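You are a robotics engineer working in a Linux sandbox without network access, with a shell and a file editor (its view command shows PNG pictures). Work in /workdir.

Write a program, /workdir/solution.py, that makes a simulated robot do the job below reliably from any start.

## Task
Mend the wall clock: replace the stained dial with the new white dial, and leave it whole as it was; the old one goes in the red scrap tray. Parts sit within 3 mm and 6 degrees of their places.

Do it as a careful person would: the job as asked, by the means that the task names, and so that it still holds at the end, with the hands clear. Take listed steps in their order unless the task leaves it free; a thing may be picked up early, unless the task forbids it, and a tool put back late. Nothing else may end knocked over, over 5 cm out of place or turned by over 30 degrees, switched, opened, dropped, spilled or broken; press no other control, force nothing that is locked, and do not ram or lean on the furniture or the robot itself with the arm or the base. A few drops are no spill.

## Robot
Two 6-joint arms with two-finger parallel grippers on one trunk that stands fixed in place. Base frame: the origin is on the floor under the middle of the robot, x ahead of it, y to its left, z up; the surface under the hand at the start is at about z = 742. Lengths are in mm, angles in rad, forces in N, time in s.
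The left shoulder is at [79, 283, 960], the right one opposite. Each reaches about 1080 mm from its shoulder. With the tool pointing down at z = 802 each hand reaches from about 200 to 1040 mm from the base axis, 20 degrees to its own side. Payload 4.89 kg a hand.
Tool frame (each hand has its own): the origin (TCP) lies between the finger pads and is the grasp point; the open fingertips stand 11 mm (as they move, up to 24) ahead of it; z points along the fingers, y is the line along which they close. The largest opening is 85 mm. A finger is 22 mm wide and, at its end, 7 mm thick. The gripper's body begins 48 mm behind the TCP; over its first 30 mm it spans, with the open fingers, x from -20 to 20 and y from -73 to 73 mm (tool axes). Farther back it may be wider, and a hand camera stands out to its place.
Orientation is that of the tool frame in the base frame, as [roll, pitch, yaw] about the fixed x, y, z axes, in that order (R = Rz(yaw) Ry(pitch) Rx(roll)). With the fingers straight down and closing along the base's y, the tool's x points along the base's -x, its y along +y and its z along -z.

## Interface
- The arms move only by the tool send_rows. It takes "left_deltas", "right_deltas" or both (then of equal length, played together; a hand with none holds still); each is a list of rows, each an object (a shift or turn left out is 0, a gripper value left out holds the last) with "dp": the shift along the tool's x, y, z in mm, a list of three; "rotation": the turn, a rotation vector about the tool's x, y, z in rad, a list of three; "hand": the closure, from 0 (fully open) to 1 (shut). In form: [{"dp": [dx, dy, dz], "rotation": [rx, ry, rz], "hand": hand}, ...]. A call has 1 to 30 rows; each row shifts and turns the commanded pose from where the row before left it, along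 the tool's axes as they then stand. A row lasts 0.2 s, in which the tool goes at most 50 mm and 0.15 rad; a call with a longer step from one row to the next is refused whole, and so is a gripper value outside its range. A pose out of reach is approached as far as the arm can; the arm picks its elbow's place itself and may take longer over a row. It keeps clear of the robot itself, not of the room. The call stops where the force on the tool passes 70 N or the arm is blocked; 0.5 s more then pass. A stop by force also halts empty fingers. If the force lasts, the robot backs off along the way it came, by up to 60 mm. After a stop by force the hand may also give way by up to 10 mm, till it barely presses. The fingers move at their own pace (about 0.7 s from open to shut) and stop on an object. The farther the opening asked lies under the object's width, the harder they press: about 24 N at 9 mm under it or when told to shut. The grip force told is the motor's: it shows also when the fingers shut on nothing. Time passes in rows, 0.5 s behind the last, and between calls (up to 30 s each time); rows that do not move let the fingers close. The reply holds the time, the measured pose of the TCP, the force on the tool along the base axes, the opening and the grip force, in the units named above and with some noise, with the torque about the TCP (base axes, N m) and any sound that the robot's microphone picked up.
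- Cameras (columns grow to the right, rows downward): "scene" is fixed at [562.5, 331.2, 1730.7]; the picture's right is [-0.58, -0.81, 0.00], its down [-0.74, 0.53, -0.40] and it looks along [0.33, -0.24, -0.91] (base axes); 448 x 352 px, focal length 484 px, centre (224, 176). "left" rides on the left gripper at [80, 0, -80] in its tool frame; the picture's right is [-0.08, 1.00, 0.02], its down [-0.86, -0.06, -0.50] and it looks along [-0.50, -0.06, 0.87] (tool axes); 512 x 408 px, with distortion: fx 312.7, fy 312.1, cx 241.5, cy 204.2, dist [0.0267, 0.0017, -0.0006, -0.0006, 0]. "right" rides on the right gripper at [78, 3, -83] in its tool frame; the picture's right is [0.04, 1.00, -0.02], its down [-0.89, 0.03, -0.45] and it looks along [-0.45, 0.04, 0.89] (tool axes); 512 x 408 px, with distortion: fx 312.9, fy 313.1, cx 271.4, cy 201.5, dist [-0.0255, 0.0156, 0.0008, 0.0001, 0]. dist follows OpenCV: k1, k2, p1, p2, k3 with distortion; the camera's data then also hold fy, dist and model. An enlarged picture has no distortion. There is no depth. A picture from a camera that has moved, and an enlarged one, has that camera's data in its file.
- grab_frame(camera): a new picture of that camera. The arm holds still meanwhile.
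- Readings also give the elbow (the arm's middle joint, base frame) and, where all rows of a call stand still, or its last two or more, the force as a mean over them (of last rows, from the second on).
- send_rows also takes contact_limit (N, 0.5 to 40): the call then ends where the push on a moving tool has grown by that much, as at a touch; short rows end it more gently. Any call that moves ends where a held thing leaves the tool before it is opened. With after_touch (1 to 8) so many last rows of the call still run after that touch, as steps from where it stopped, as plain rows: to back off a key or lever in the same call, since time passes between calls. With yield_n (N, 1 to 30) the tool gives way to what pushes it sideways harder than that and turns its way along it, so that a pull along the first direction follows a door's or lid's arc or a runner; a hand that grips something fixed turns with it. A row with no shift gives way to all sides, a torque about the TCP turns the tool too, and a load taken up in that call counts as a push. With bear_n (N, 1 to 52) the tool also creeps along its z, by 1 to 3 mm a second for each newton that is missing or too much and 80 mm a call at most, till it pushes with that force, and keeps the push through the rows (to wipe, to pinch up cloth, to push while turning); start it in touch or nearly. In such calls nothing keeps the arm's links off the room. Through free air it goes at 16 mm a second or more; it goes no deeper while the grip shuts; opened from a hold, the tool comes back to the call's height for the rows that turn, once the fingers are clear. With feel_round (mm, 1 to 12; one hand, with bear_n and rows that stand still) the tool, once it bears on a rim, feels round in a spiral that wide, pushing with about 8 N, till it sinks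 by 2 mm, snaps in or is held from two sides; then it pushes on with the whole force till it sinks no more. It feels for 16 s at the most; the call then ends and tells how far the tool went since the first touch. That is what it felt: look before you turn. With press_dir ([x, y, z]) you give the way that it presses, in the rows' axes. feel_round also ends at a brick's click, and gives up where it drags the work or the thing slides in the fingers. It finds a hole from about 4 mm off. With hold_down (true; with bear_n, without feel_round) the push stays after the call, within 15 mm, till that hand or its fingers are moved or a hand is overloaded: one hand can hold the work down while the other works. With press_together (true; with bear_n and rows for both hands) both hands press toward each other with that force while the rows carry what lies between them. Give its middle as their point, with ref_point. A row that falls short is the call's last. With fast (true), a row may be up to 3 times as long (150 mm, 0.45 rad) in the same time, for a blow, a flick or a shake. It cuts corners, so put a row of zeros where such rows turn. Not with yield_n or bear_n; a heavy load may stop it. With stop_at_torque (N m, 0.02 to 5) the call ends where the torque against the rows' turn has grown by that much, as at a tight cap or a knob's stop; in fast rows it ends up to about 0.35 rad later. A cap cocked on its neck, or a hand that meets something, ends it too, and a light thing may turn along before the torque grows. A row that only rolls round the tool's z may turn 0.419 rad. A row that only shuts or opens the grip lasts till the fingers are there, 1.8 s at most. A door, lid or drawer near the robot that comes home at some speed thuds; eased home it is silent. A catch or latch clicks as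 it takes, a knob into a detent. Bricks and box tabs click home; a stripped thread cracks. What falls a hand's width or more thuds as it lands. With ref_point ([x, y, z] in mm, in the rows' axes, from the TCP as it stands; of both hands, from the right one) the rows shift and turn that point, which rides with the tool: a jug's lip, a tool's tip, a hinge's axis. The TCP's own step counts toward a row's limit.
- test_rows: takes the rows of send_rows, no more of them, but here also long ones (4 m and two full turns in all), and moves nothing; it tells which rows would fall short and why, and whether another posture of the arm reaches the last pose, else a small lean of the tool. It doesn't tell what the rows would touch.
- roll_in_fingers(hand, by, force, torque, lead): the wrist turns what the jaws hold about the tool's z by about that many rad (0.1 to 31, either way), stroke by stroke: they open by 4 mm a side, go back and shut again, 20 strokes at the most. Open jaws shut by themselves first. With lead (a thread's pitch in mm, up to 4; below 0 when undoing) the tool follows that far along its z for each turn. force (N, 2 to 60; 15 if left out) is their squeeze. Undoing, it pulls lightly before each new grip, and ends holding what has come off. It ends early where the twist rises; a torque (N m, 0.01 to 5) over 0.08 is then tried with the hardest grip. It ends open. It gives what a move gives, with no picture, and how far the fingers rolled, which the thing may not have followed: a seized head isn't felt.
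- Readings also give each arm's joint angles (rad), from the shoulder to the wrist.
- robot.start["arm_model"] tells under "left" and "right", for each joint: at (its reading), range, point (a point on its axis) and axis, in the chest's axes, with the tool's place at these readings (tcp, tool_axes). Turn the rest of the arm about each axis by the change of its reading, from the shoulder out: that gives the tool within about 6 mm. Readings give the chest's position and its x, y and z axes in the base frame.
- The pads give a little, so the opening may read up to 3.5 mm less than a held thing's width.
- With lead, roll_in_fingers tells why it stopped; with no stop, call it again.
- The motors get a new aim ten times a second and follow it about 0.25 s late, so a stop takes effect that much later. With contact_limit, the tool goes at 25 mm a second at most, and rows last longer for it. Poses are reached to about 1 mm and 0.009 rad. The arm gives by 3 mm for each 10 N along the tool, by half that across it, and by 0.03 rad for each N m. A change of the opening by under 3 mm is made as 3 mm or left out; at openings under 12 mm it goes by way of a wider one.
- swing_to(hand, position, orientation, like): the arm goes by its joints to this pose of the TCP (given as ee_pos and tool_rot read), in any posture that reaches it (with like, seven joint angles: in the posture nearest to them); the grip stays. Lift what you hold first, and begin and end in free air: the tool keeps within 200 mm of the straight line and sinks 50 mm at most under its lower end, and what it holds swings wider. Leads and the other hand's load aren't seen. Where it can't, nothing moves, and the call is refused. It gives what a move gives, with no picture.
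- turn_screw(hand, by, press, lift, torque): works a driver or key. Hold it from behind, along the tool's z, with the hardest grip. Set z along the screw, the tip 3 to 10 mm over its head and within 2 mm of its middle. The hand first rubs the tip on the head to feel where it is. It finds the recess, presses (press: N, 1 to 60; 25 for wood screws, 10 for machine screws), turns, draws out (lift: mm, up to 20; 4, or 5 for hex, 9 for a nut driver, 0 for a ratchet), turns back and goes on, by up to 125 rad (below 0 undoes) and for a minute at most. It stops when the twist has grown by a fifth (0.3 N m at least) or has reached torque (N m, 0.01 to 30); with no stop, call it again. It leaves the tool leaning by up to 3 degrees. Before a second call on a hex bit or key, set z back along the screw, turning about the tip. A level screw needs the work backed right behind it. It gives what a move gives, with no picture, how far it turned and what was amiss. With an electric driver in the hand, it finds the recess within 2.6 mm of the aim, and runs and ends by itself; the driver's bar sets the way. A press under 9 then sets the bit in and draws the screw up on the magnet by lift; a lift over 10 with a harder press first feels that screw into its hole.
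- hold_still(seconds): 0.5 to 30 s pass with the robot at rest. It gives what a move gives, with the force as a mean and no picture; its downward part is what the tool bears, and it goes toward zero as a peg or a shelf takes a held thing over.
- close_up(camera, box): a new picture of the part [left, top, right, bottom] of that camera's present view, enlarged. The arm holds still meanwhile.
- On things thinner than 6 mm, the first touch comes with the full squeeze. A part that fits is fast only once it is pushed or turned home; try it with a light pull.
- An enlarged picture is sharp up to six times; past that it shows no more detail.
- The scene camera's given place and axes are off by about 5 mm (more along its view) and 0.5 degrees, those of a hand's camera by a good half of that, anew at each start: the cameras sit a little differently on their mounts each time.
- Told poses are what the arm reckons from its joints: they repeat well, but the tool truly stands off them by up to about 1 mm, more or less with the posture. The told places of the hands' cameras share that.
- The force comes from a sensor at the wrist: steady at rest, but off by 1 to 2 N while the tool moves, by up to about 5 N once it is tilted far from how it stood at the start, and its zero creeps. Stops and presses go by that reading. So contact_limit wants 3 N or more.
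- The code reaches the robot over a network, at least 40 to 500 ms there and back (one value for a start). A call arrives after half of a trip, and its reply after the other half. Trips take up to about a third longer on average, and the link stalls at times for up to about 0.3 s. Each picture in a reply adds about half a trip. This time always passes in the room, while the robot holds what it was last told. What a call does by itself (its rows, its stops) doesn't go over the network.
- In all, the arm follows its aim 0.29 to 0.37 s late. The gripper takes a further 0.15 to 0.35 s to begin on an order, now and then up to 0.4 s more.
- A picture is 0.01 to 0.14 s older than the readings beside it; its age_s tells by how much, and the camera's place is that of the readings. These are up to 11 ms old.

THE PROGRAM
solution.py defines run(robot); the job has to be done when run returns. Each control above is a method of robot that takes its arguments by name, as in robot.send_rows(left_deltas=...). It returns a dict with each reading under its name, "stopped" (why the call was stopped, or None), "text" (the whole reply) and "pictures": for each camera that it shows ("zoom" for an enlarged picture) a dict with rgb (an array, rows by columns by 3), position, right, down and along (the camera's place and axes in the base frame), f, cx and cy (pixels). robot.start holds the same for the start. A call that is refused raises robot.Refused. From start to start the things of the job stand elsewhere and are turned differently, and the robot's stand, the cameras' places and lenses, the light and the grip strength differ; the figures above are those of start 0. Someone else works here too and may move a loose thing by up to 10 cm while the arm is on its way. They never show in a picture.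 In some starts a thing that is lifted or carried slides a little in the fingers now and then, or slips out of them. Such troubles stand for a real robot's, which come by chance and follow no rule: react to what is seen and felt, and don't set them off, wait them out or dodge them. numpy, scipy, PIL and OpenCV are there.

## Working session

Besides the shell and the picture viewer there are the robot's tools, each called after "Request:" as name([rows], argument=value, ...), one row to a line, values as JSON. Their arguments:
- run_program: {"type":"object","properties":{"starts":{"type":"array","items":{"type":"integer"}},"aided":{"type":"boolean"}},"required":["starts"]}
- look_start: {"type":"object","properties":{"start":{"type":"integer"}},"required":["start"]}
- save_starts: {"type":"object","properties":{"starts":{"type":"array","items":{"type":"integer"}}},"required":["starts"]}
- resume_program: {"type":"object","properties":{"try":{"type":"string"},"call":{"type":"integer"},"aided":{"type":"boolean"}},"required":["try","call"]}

Start 0 reads:
time: 0.0
left_ee_pos: [646.7, 365.5, 1076.1]
left_tool_rot: [3.141, 0.0, -3.141]
left_force: [0.0, 0.0, 0.0]
left_torque: [0.0, 0.0, 0.0]
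left_finger_gap: 85.2
left_grasp_force: 0.2
left_joint angles: [-0.136, 0.204, 0.0, 1.515, 1.719, 1.571, -0.138]
left_elbow: [147.1, 424.9, 1376.0]
right_ee_pos: [569.7, -172.9, 1081.2]
right_tool_rot: [-3.142, -0.001, 3.14]
right_force: [0.0, 0.0, 0.0]
right_torque: [0.0, 0.0, 0.0]
right_finger_gap: 85.2
right_grasp_force: 0.1
right_joint angles: [0.211, 0.148, 0.0, 1.569, 1.716, 1.571, 0.213]
right_elbow: [119.9, -400.1, 1380.1]
chest position: [-0.0, -0.1, 960.0]
chest axes: [[1.0, 0.0, 0.0], [0.0, 1.0, 0.0], [0.0, 0.0, 1.0]]
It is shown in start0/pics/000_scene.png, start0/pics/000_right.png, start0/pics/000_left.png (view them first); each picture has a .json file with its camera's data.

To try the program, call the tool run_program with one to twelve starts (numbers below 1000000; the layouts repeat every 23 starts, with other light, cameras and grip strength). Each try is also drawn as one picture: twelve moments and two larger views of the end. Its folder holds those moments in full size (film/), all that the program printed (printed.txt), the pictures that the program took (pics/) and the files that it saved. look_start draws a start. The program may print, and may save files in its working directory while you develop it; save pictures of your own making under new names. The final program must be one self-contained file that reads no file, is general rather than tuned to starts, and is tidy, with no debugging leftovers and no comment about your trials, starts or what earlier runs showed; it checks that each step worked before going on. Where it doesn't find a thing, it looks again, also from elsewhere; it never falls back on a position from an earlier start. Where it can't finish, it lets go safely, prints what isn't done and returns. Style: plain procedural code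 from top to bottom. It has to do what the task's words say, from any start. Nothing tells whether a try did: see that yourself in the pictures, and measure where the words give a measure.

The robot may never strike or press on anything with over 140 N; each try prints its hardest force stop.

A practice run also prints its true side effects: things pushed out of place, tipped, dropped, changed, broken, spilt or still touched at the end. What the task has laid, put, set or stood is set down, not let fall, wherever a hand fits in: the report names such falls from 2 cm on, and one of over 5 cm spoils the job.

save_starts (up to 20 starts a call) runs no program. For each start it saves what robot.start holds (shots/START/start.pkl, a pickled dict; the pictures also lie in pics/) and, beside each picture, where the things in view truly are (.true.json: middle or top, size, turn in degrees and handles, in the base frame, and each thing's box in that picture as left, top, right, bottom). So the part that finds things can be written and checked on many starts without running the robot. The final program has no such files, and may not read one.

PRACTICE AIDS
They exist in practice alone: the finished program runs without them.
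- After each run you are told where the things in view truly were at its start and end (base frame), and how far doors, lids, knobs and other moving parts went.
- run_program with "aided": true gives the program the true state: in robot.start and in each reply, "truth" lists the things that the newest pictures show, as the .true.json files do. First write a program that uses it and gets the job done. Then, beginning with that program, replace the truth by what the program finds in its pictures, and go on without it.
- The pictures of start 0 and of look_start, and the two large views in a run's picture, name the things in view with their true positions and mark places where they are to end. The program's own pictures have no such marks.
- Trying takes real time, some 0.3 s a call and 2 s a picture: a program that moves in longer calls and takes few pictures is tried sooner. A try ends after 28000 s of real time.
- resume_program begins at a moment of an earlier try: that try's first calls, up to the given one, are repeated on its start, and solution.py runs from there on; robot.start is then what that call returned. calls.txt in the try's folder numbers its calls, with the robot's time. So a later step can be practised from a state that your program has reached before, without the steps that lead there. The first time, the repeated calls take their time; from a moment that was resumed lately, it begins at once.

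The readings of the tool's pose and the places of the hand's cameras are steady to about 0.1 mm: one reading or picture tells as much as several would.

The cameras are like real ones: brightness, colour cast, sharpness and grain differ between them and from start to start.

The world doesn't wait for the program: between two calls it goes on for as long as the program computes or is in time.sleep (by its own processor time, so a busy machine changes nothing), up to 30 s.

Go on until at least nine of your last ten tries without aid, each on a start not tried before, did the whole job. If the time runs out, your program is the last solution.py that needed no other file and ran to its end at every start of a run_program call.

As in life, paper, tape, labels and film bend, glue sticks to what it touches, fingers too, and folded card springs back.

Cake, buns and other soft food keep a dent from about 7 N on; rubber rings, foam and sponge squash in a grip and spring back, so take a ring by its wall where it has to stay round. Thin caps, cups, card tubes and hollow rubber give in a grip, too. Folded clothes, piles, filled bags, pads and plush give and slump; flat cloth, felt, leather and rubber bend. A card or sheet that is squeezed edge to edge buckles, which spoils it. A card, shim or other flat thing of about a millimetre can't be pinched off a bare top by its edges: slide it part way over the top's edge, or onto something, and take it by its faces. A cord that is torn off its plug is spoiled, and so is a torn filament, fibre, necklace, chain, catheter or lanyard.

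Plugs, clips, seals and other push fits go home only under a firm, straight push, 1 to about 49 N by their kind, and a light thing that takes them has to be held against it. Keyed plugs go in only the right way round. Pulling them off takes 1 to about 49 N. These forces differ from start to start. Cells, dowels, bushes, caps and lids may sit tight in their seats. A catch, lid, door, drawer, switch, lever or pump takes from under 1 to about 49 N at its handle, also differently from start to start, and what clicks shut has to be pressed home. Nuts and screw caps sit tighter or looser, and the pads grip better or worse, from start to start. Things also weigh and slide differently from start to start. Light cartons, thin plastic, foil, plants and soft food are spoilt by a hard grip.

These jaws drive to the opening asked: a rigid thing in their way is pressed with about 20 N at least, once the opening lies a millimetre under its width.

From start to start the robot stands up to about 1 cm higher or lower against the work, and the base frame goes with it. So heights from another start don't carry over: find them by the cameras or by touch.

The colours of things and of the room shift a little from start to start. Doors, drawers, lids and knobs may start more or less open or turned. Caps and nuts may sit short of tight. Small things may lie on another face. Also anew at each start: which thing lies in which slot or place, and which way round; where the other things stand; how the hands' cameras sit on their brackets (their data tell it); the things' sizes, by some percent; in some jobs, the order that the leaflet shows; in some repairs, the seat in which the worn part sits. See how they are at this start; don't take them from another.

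```bash
cd /workdir; ls -laR . | head -50; cat start0/pics/*.json
```

```text
.:
total 16
drwxr-xr-x  4 agent agent 4096 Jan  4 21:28 .
drwxr-xr-x 22 root  root  4096 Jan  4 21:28 ..
drwxr-xr-x  2 agent agent 4096 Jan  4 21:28 pics
drwxr-xr-x  3 agent agent 4096 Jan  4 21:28 start0

./pics:
total 8
drwxr-xr-x 2 agent agent 4096 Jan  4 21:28 .
drwxr-xr-x 4 agent agent 4096 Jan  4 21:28 ..

./start0:
total 12
drwxr-xr-x 3 agent agent 4096 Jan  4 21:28 .
drwxr-xr-x 4 agent agent 4096 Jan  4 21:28 ..
drwxr-xr-x 2 agent agent 4096 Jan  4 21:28 pics

./start0/pics:
total 792
drwxr-xr-x 2 agent agent   4096 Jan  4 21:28 .
drwxr-xr-x 3 agent agent   4096 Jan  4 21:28 ..
-rw-r--r-- 1 agent agent    276 Jan  1  1970 000_left.json
-rw-r--r-- 1 agent agent 276745 Jan  1  1970 000_left.png
-rw-r--r-- 1 agent agent    273 Jan  1  1970 000_right.json
-rw-r--r-- 1 agent agent 255024 Jan  1  1970 000_right.png
-rw-r--r-- 1 agent agent    196 Jan  1  1970 000_scene.json
-rw-r--r-- 1 agent agent 250626 Jan  1  1970 000_scene.png
{"position": [565.9, 364.6, 1157.3], "right": [0.0815, 0.9965, -0.0224], "down": [0.8626, -0.0593, 0.5024], "along": [0.4993, -0.0601, -0.8644], "f": 312.7, "cx": 241.5, "cy": 204.2, "fy": 312.1, "dist": [0.0267, 0.0017, -0.0006, -0.0006, 0], "model": "radial", "age_s": 0.04}{"position": [491.1, -169.7, 1165.5], "right": [-0.0365, 0.9991, 0.022], "down": [0.8945, 0.0228, 0.4465], "along": [0.4456, 0.036, -0.8945], "f": 312.9, "cx": 271.4, "cy": 201.5, "fy": 313.1, "dist": [-0.0255, 0.0156, 0.0008, 0.0001, 0], "model": "radial", "age_s": 0.034}{"position": [562.5, 331.2, 1730.7], "right": [-0.5824, -0.8129, 0.0], "down": [-0.7436, 0.5328, -0.404], "along": [0.3284, -0.2353, -0.9148], "f": 483.6, "cx": 224.0, "cy": 176.0, "age_s": 0.099}
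```

View /workdir/start0/pics/000_scene.png

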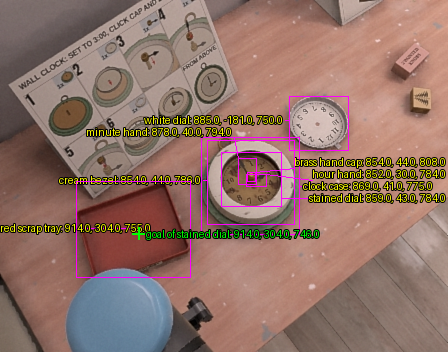

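View /workdir/start0/pics/000_right.png

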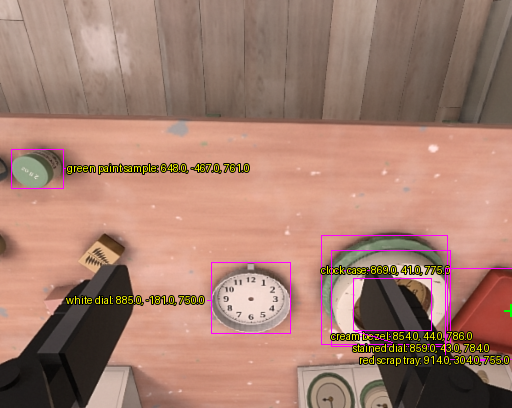

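View /workdir/start0/pics/000_left.png

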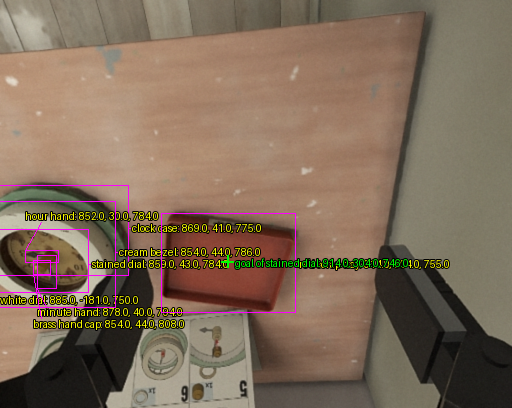

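Request:
save_starts(starts=[0,1,2,3,4,5,6,7,8,9,10,11])

```text
shots/0: start.pkl, pics/000_scene.true.json, pics/000_right.true.json, pics/000_left.true.json
shots/1: start.pkl, pics/000_scene.true.json, pics/000_right.true.json, pics/000_left.true.json
shots/2: start.pkl, pics/000_scene.true.json, pics/000_right.true.json, pics/000_left.true.json
shots/3: start.pkl, pics/000_scene.true.json, pics/000_right.true.json, pics/000_left.true.json
shots/4: start.pkl, pics/000_scene.true.json, pics/000_right.true.json, pics/000_left.true.json
shots/5: start.pkl, pics/000_scene.true.json, pics/000_right.true.json, pics/000_left.true.json
shots/6: start.pkl, pics/000_scene.true.json, pics/000_right.true.json, pics/000_left.true.json
shots/7: start.pkl, pics/000_scene.true.json, pics/000_right.true.json, pics/000_left.true.json
shots/8: start.pkl, pics/000_scene.true.json, pics/000_right.true.json, pics/000_left.true.json
shots/9: start.pkl, pics/000_scene.true.json, pics/000_right.true.json, pics/000_left.true.json
shots/10: start.pkl, pics/000_scene.true.json, pics/000_right.true.json, pics/000_left.true.json
shots/11: start.pkl, pics/000_scene.true.json, pics/000_right.true.json, pics/000_left.true.json
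```

```bash
cd /workdir; cat > solution.py <<'E'
import numpy as np
def run(robot):
    print(robot.start.keys())
    print(robot.start['text'])
    print(robot.start['arm_model'])
    print(robot.start.get('truth'))
    for box in ([0,0,260,204],[5,50,125,150],[90,0,210,100],[40,110,160,210],[130,50,250,150],[195,130,305,230],[225,150,285,205],[280,90,355,155]):
        r=robot.close_up(camera="scene",box=box)
    print(r.keys(), r['text'])
    print({k:v for k,v in r['pictures']['zoom'].items() if k!='rgb'}, r['pictures']['zoom']['rgb'].shape)
    r=robot.close_up(camera="right",box=[200,255,300,340])
    r=robot.close_up(camera="left",box=[0,180,140,320])
E
nproc; free -g; python3 -c "import cv2,scipy,numpy;print(cv2.__version__,scipy.__version__,numpy.__version__)"; pip list 2>/dev/null
```

```text
2
               total        used        free      shared  buff/cache   available
Mem:               3           0           3           0           0           3
Swap:              0           0           0
4.12.0 1.16.1 2.3.5
```

Request:
run_program(starts=[0], aided=true)

```text
start 0: the program ran to its end; ended at 1 s after 10 calls; force stops 0; side effects: none; picture: runs/002_start0/film.png
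truly, at the start (base frame, mm): clock case middle [869.0, 41.0, 775.0], turned -99.0 degrees; white dial middle [885.0, -181.0, 750.0], turned 91.0 degrees; hour hand middle [852.0, 30.0, 784.0], turned 171.0 degrees; minute hand middle [878.0, 40.0, 794.0], turned -99.0 degrees; brass hand cap middle [854.0, 44.0, 808.0], turned -99.0 degrees; cream bezel middle [854.0, 44.0, 786.0], turned -99.0 degrees; stained dial middle [859.0, 43.0, 784.0], turned -99.0 degrees; scrap top [914.0, 304.0, 746.0], turned -104.0 degrees; red scrap tray middle [914.0, 304.0, 755.0], turned -104.0 degrees; green paint sample middle [648.0, -467.0, 761.0], turned -127.0 degrees
truly, at the end (base frame, mm): clock case middle [869.0, 41.0, 775.0], turned -99.0 degrees; white dial middle [885.0, -181.0, 750.0], turned 91.0 degrees; hour hand middle [852.0, 30.0, 784.0], turned 171.0 degrees; minute hand middle [878.0, 40.0, 794.0], turned -99.0 degrees; brass hand cap middle [854.0, 44.0, 808.0], turned -99.0 degrees; cream bezel middle [854.0, 44.0, 786.0], turned -99.0 degrees; stained dial middle [859.0, 43.0, 784.0], turned -99.0 degrees; scrap top [914.0, 304.0, 746.0], turned -104.0 degrees; red scrap tray middle [914.0, 304.0, 755.0], turned -104.0 degrees; green paint sample middle [648.0, -467.0, 761.0], turned -127.0 degrees
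': {'at': [0.21206, 0.14818, 0.0, 1.56835, 1.71531, 1.57045, 0.21328], 'range': [[-2.96706, 2.96706], [-1.65806, 1.95477], [0.0, 0.0], [0.03491, 2.86234], [-1.15192, 4.76475], [-2.96706, 2.96706], [-3.05433, 3.05433]], 'point': [[60.0, -420.0, 0.0], [31.0, -285.1, 0.0], [31.0, -285.1, 0.0], [119.9, -400.0, 420.3], [499.0, -318.4, 363.4], [472.3, -194.2, 363.4], [570.0, -173.2, 263.3]], 'axis': [[0.0, 0.0, 1.0], [-0.2104, 0.9776, 0.0], [0.0, 0.0, 0.0], [-0.2104, 0.9776, 0.0], [0.2104, -0.9776, 0.0], [-0.9776, -0.2104, 0.0013], [-0.0013, 0.0, -1.0]], 'slides': [False, False, False, False, False, False, False], 'tcp': [569.8, -173.2, 121.2], 'tool_axes': [[-1.0, 0.0013, 0.0013], [0.0013, 1.0, 0.0], [-0.0013, 0.0, -1.0]]}}
[{'name': 'clock case', 'centre': [869.0, 41.0, 775.0], 'size': [209.0, 240.0, 66.0], 'yaw': -99.0, 'tilt': 0, 'foot_top_z': [742.0, 808.0]}, {'name': 'white dial', 'centre': [885.0, -181.0, 750.0], 'size': [136.0, 146.0, 17.0], 'yaw': 91.0, 'tilt': 0, 'foot_top_z': [742.0, 759.0]}, {'name': 'hour hand', 'centre': [852.0, 30.0, 784.0], 'size': [19.0, 47.0, 10.0], 'yaw': 171.0, 'tilt': 0, 'foot_top_z': [778.0, 789.0]}, {'name': 'minute hand', 'centre': [878.0, 40.0, 794.0], 'size': [19.0, 66.0, 10.0], 'yaw': -99.0, 'tilt': 0, 'foot_top_z': [789.0, 799.0]}, {'name': 'brass hand cap', 'centre': [854.0, 44.0, 808.0], 'size': [17.0, 17.0, 16.0], 'yaw': -99.0, 'tilt': 0, 'foot_top_z': [800.0, 816.0]}, {'name': 'cream bezel', 'centre': [854.0, 44.0, 786.0], 'size': [182.0, 182.0, 33.0], 'yaw': -99.0, 'tilt': 0, 'foot_top_z': [769.0, 803.0]}, {'name': 'stained dial', 'centre': [859.0, 43.0, 784.0], 'size': [136.0, 146.0, 17.0], 'yaw': -99.0, 'tilt': 0, 'foot_top_z': [775.0, 792.0]}, {'name': 'scrap', 'top': [914.0, 304.0, 746.0], 'size': [192.0, 158.0], 'yaw': -104.0},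 {'name': 'red scrap tray', 'centre': [914.0, 304.0, 755.0], 'size': [198.0, 164.0, 26.0], 'yaw': -104.0, 'tilt': 0, 'foot_top_z': [742.0, 768.0]}, {'name': 'green paint sample', 'centre': [648.0, -467.0, 761.0], 'size': [45.0, 45.0, 38.0], 'yaw': -127.0, 'tilt': 0, 'foot_top_z': [742.0, 780.0]}]
dict_keys(['stopped', 'text', '5.41 times; it has an f, cx and cy of its own', 'truth', 'pictures']) 5.41 times; it has an f, cx and cy of its own
{'position': array([ 562.5,  331.2, 1730.7]), 'right': array([-0.5824, -0.8129,  0.    ]), 'down': array([-0.7436,  0.5328, -0.404 ]), 'along': array([ 0.3284, -0.2353, -0.9148]), 'f': 2618.6, 'cx': -282.3, 'cy': 465.7, 'age_s': 0.07} (352, 448, 3)
```

```bash
cd /workdir; ls -R runs/002_start0 shots/0; cat runs/002_start0/printed.txt | head -60; cat shots/0/pics/000_scene.true.json; cat runs/002_start0/calls.txt
```

```text
runs/002_start0:
calls.txt
film
film.png
pics
printed.txt
solution.py

runs/002_start0/film:
00_0s.png
01_0s.png
02_0s.png
03_0s.png
04_0s.png
05_0s.png
06_1s.png
07_1s.png
08_1s.png
09_1s.png
10_1s.png
11_1s.png

runs/002_start0/pics:
000_left.json
000_left.png
000_right.json
000_right.png
000_scene.json
000_scene.png
001_zoom.json
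001_zoom.png
002_zoom.json
002_zoom.png
003_zoom.json
003_zoom.png
004_zoom.json
004_zoom.png
005_zoom.json
005_zoom.png
006_zoom.json
006_zoom.png
007_zoom.json
007_zoom.png
008_zoom.json
008_zoom.png
009_zoom.json
009_zoom.png
010_zoom.json
010_zoom.png

shots/0:
pics
start.pkl

shots/0/pics:
000_left.json
000_left.png
000_left.true.json
000_right.json
000_right.png
000_right.true.json
000_scene.json
000_scene.png
000_scene.true.json
dict_keys(['stopped', 'text', 'time', 'left_ee_pos', 'left_tool_rot', 'left_force', 'left_torque', 'left_finger_gap', 'left_grasp_force', 'left_joint angles', 'left_elbow', 'right_ee_pos', 'right_tool_rot', 'right_force', 'right_torque', 'right_finger_gap', 'right_grasp_force', 'right_joint angles', 'right_elbow', 'chest position', 'chest axes', 'truth', 'pictures', 'arm_model'])
time: 0.0
left_ee_pos: [646.7, 365.5, 1076.1]
left_tool_rot: [3.141, 0.0, -3.141]
left_force: [0.0, 0.0, 0.0]
left_torque: [0.0, 0.0, 0.0]
left_finger_gap: 85.2
left_grasp_force: 0.2
left_joint angles: [-0.136, 0.204, 0.0, 1.515, 1.719, 1.571, -0.138]
left_elbow: [147.1, 424.9, 1376.0]
right_ee_pos: [569.7, -172.9, 1081.2]
right_tool_rot: [-3.142, -0.001, 3.14]
right_force: [0.0, 0.0, 0.0]
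right_torque: [0.0, 0.0, 0.0]
right_finger_gap: 85.2
right_grasp_force: 0.1
right_joint angles: [0.211, 0.148, 0.0, 1.569, 1.716, 1.571, 0.213]
right_elbow: [119.9, -400.1, 1380.1]
chest position: [-0.0, -0.1, 960.0]
chest axes: [[1.0, 0.0, 0.0], [0.0, 1.0, 0.0], [0.0, 0.0, 1.0]]
{'left': {'at': [-0.13666, 0.20473, 0.0, 1.5146, 1.71915, 1.57097, -0.13701], 'range': [[-2.96706, 2.96706], [-1.65806, 1.95477], [0.0, 0.0], [0.03491, 2.86234], [-1.15192, 4.76475], [-2.96706, 2.96706], [-3.05433, 3.05433]], 'point': [[60.0, 420.0, 0.0], [78.8, 283.3, 0.0], [78.8, 283.3, 0.0], [146.5, 424.8, 416.1], [530.6, 477.6, 358.1], [547.9, 351.8, 358.1], [647.0, 365.4, 258.1]], 'axis': [[0.0, 0.0, -1.0], [-0.1362, 0.9907, 0.0], [0.0, 0.0, 0.0], [-0.1362, 0.9907, 0.0], [0.1362, -0.9907, 0.0], [0.9907, 0.1362, -0.0001], [0.0001, -0.0001, 1.0]], 'slides': [False, False, False, False, False, False, False], 'tcp': [646.9, 365.5, 116.1], 'tool_axes': [[-1.0, 0.0005, 0.0001], [0.0005, 1.0, 0.0001], [-0.0001, 0.0001, -1.0]]}, 'right': {'at': [0.21206, 0.14818, 0.0, 1.56835, 1.71531, 1.57045, 0.21328], 'range': [[-2.96706, 2.96706], [-1.65806, 1.95477], [0.0, 0.0], [0.03491, 2.86234], [-1.15192, 4.76475], [-2.96706, 2.96706], [-3.05433, 3.05433]], 'point': [[60.0, -420.0, 0.0], [31.0, -285.1, 0.0], [31.0, -285.1, 0.0], [119.9, -400.0, 420.3], [499.0, -318.4, 363.4], [472.3, -194.2, 363.4], [570.0, -173.2, 263.3]], 'axis': [[0.0, 0.0, 1.0], [-0.2104, 0.9776, 0.0], [0.0, 0.0, 0.0], [-0.2104, 0.9776, 0.0], [0.2104, -0.9776, 0.0], [-0.9776, -0.2104, 0.0013], [-0.0013, 0.0, -1.0]], 'slides': [False, False, False, False, False, False, False], 'tcp': [569.8, -173.2, 121.2], 'tool_axes': [[-1.0, 0.0013, 0.0013], [0.0013, 1.0, 0.0], [-0.0013, 0.0, -1.0]]}}
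[{'name': 'clock case', 'centre': [869.0, 41.0, 775.0], 'size': [209.0, 240.0, 66.0], 'yaw': -99.0, 'tilt': 0, 'foot_top_z': [742.0, 808.0]}, {'name': 'white dial', 'centre': [885.0, -181.0, 750.0], 'size': [136.0, 146.0, 17.0], 'yaw': 91.0, 'tilt': 0, 'foot_top_z': [742.0, 759.0]}, {'name': 'hour hand', 'centre': [852.0, 30.0, 784.0], 'size': [19.0, 47.0, 10.0], 'yaw': 171.0, 'tilt': 0, 'foot_top_z': [778.0, 789.0]}, {'name': 'minute hand', 'centre': [878.0, 40.0, 794.0], 'size': [19.0, 66.0, 10.0], 'yaw': -99.0, 'tilt': 0, 'foot_top_z': [789.0, 799.0]}, {'name': 'brass hand cap', 'centre': [854.0, 44.0, 808.0], 'size': [17.0, 17.0, 16.0], 'yaw': -99.0, 'tilt': 0, 'foot_top_z': [800.0, 816.0]}, {'name': 'cream bezel', 'centre': [854.0, 44.0, 786.0], 'size': [182.0, 182.0, 33.0], 'yaw': -99.0, 'tilt': 0, 'foot_top_z': [769.0, 803.0]}, {'name': 'stained dial', 'centre': [859.0, 43.0, 784.0], 'size': [136.0, 146.0, 17.0], 'yaw': -99.0, 'tilt': 0, 'foot_top_z': [775.0, 792.0]}, {'name': 'scrap', 'top': [914.0, 304.0, 746.0], 'size': [192.0, 158.0], 'yaw': -104.0}, {'name': 'red scrap tray', 'centre': [914.0, 304.0, 755.0], 'size': [198.0, 164.0, 26.0], 'yaw': -104.0, 'tilt': 0, 'foot_top_z': [742.0, 768.0]}, {'name': 'green paint sample', 'centre': [648.0, -467.0, 761.0], 'size': [45.0, 45.0, 38.0], 'yaw': -127.0, 'tilt': 0, 'foot_top_z': [742.0, 780.0]}]
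dict_keys(['stopped', 'text', '5.41 times; it has an f, cx and cy of its own', 'truth', 'pictures']) 5.41 times; it has an f, cx and cy of its own
{'position': array([ 562.5,  331.2, 1730.7]), 'right': array([-0.5824, -0.8129,  0.    ]), 'down': array([-0.7436,  0.5328, -0.404 ]), 'along': array([ 0.3284, -0.2353, -0.9148]), 'f': 2618.6, 'cx': -282.3, 'cy': 465.7, 'age_s': 0.07} (352, 448, 3)
{"time_s": 0.0, "things": [{"name": "clock case", "centre": [869.0, 41.0, 775.0], "size": [209.0, 240.0, 66.0], "yaw": -99.0, "tilt": 0, "foot_top_z": [742.0, 808.0], "box": [201, 137, 299, 234]}, {"name": "white dial", "centre": [885.0, -181.0, 750.0], "size": [136.0, 146.0, 17.0], "yaw": 91.0, "tilt": 0, "foot_top_z": [742.0, 759.0], "box": [289, 96, 348, 150]}, {"name": "hour hand", "centre": [852.0, 30.0, 784.0], "size": [19.0, 47.0, 10.0], "yaw": 171.0, "tilt": 0, "foot_top_z": [778.0, 789.0], "box": [246, 174, 266, 186]}, {"name": "minute hand", "centre": [878.0, 40.0, 794.0], "size": [19.0, 66.0, 10.0], "yaw": -99.0, "tilt": 0, "foot_top_z": [789.0, 799.0], "box": [238, 158, 256, 184]}, {"name": "brass hand cap", "centre": [854.0, 44.0, 808.0], "size": [17.0, 17.0, 16.0], "yaw": -99.0, "tilt": 0, "foot_top_z": [800.0, 816.0], "box": [247, 172, 255, 181]}, {"name": "cream bezel", "centre": [854.0, 44.0, 786.0], "size": [182.0, 182.0, 33.0], "yaw": -99.0, "tilt": 0, "foot_top_z": [769.0, 803.0], "box": [207, 140, 294, 224]}, {"name": "stained dial", "centre": [859.0, 43.0, 784.0], "size": [136.0, 146.0, 17.0], "yaw": -99.0, "tilt": 0, "foot_top_z": [775.0, 792.0], "box": [221, 152, 281, 206]}, {"name": "scrap", "top": [914.0, 304.0, 746.0], "size": [192.0, 158.0], "yaw": -104.0}, {"name": "red scrap tray", "centre": [914.0, 304.0, 755.0], "size": [198.0, 164.0, 26.0], "yaw": -104.0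, "tilt": 0, "foot_top_z": [742.0, 768.0], "box": [76, 181, 190, 277]}, {"name": "green paint sample", "centre": [648.0, -467.0, 761.0], "size": [45.0, 45.0, 38.0], "yaw": -127.0, "tilt": 0, "foot_top_z": [742.0, 780.0]}]}1 0.1 s close_up
2 0.1 s close_up
3 0.2 s close_up
4 0.3 s close_up
5 0.5 s close_up
6 0.6 s close_up
7 0.7 s close_up
8 0.8 s close_up
9 0.9 s close_up
10 1.0 s close_up
```

View /workdir/runs/002_start0/film.png

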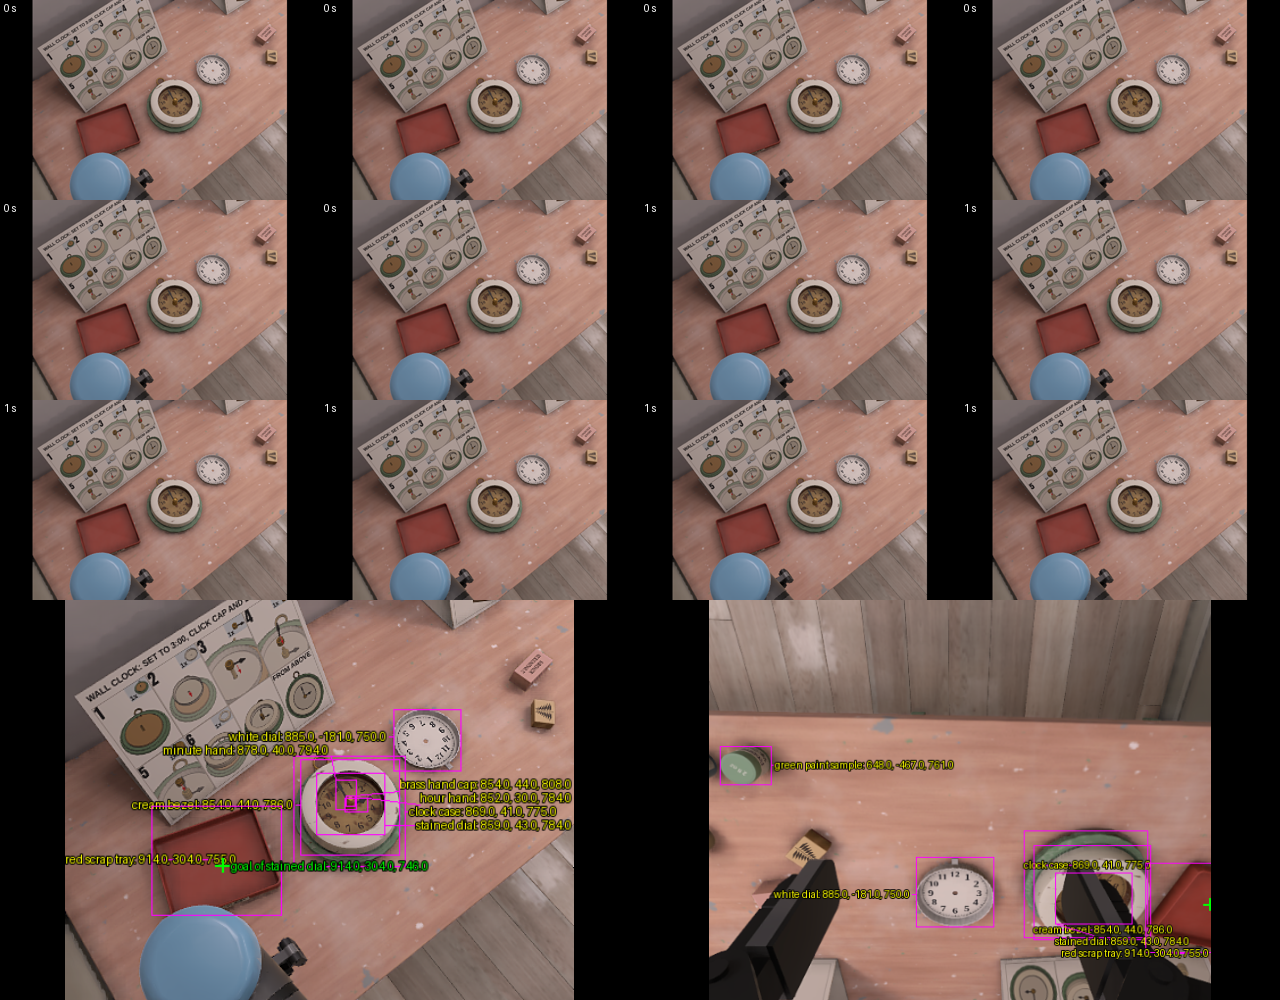

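```bash
cd /workdir; mkdir -p tools tmp; cat > tools/mont.py <<'E'
import sys
from PIL import Image, ImageDraw
def mont(files,out,cols=3,scale=1.0):
    ims=[Image.open(f).convert('RGB') for f in files]
    ims=[i.resize((int(i.width*scale),int(i.height*scale)),Image.LANCZOS) for i in ims]
    w=max(i.width for i in ims);h=max(i.height for i in ims)
    rows=(len(ims)+cols-1)//cols
    M=Image.new('RGB',(w*cols,h*rows))
    for k,(i,f) in enumerate(zip(ims,files)):
        d=ImageDraw.Draw(i); d.text((2,2),'/'.join(f.split('/')[-3:]),fill=(255,255,0))
        M.paste(i,((k%cols)*w,(k//cols)*h))
    M.save(out)
if __name__=='__main__':
    mont(sys.argv[4:],sys.argv[1],int(sys.argv[2]),float(sys.argv[3]))
E
python3 tools/mont.py tmp/a.png 2 1.7 runs/002_start0/pics/00[2-5]_zoom.png; python3 tools/mont.py tmp/b.png 3 1.3 runs/002_start0/pics/00[16-9]_zoom.png runs/002_start0/pics/010_zoom.png;  python3 tools/mont.py tmp/c.png 4 1 shots/{0..11}/pics/000_scene.png
```

```text
(no output)
```

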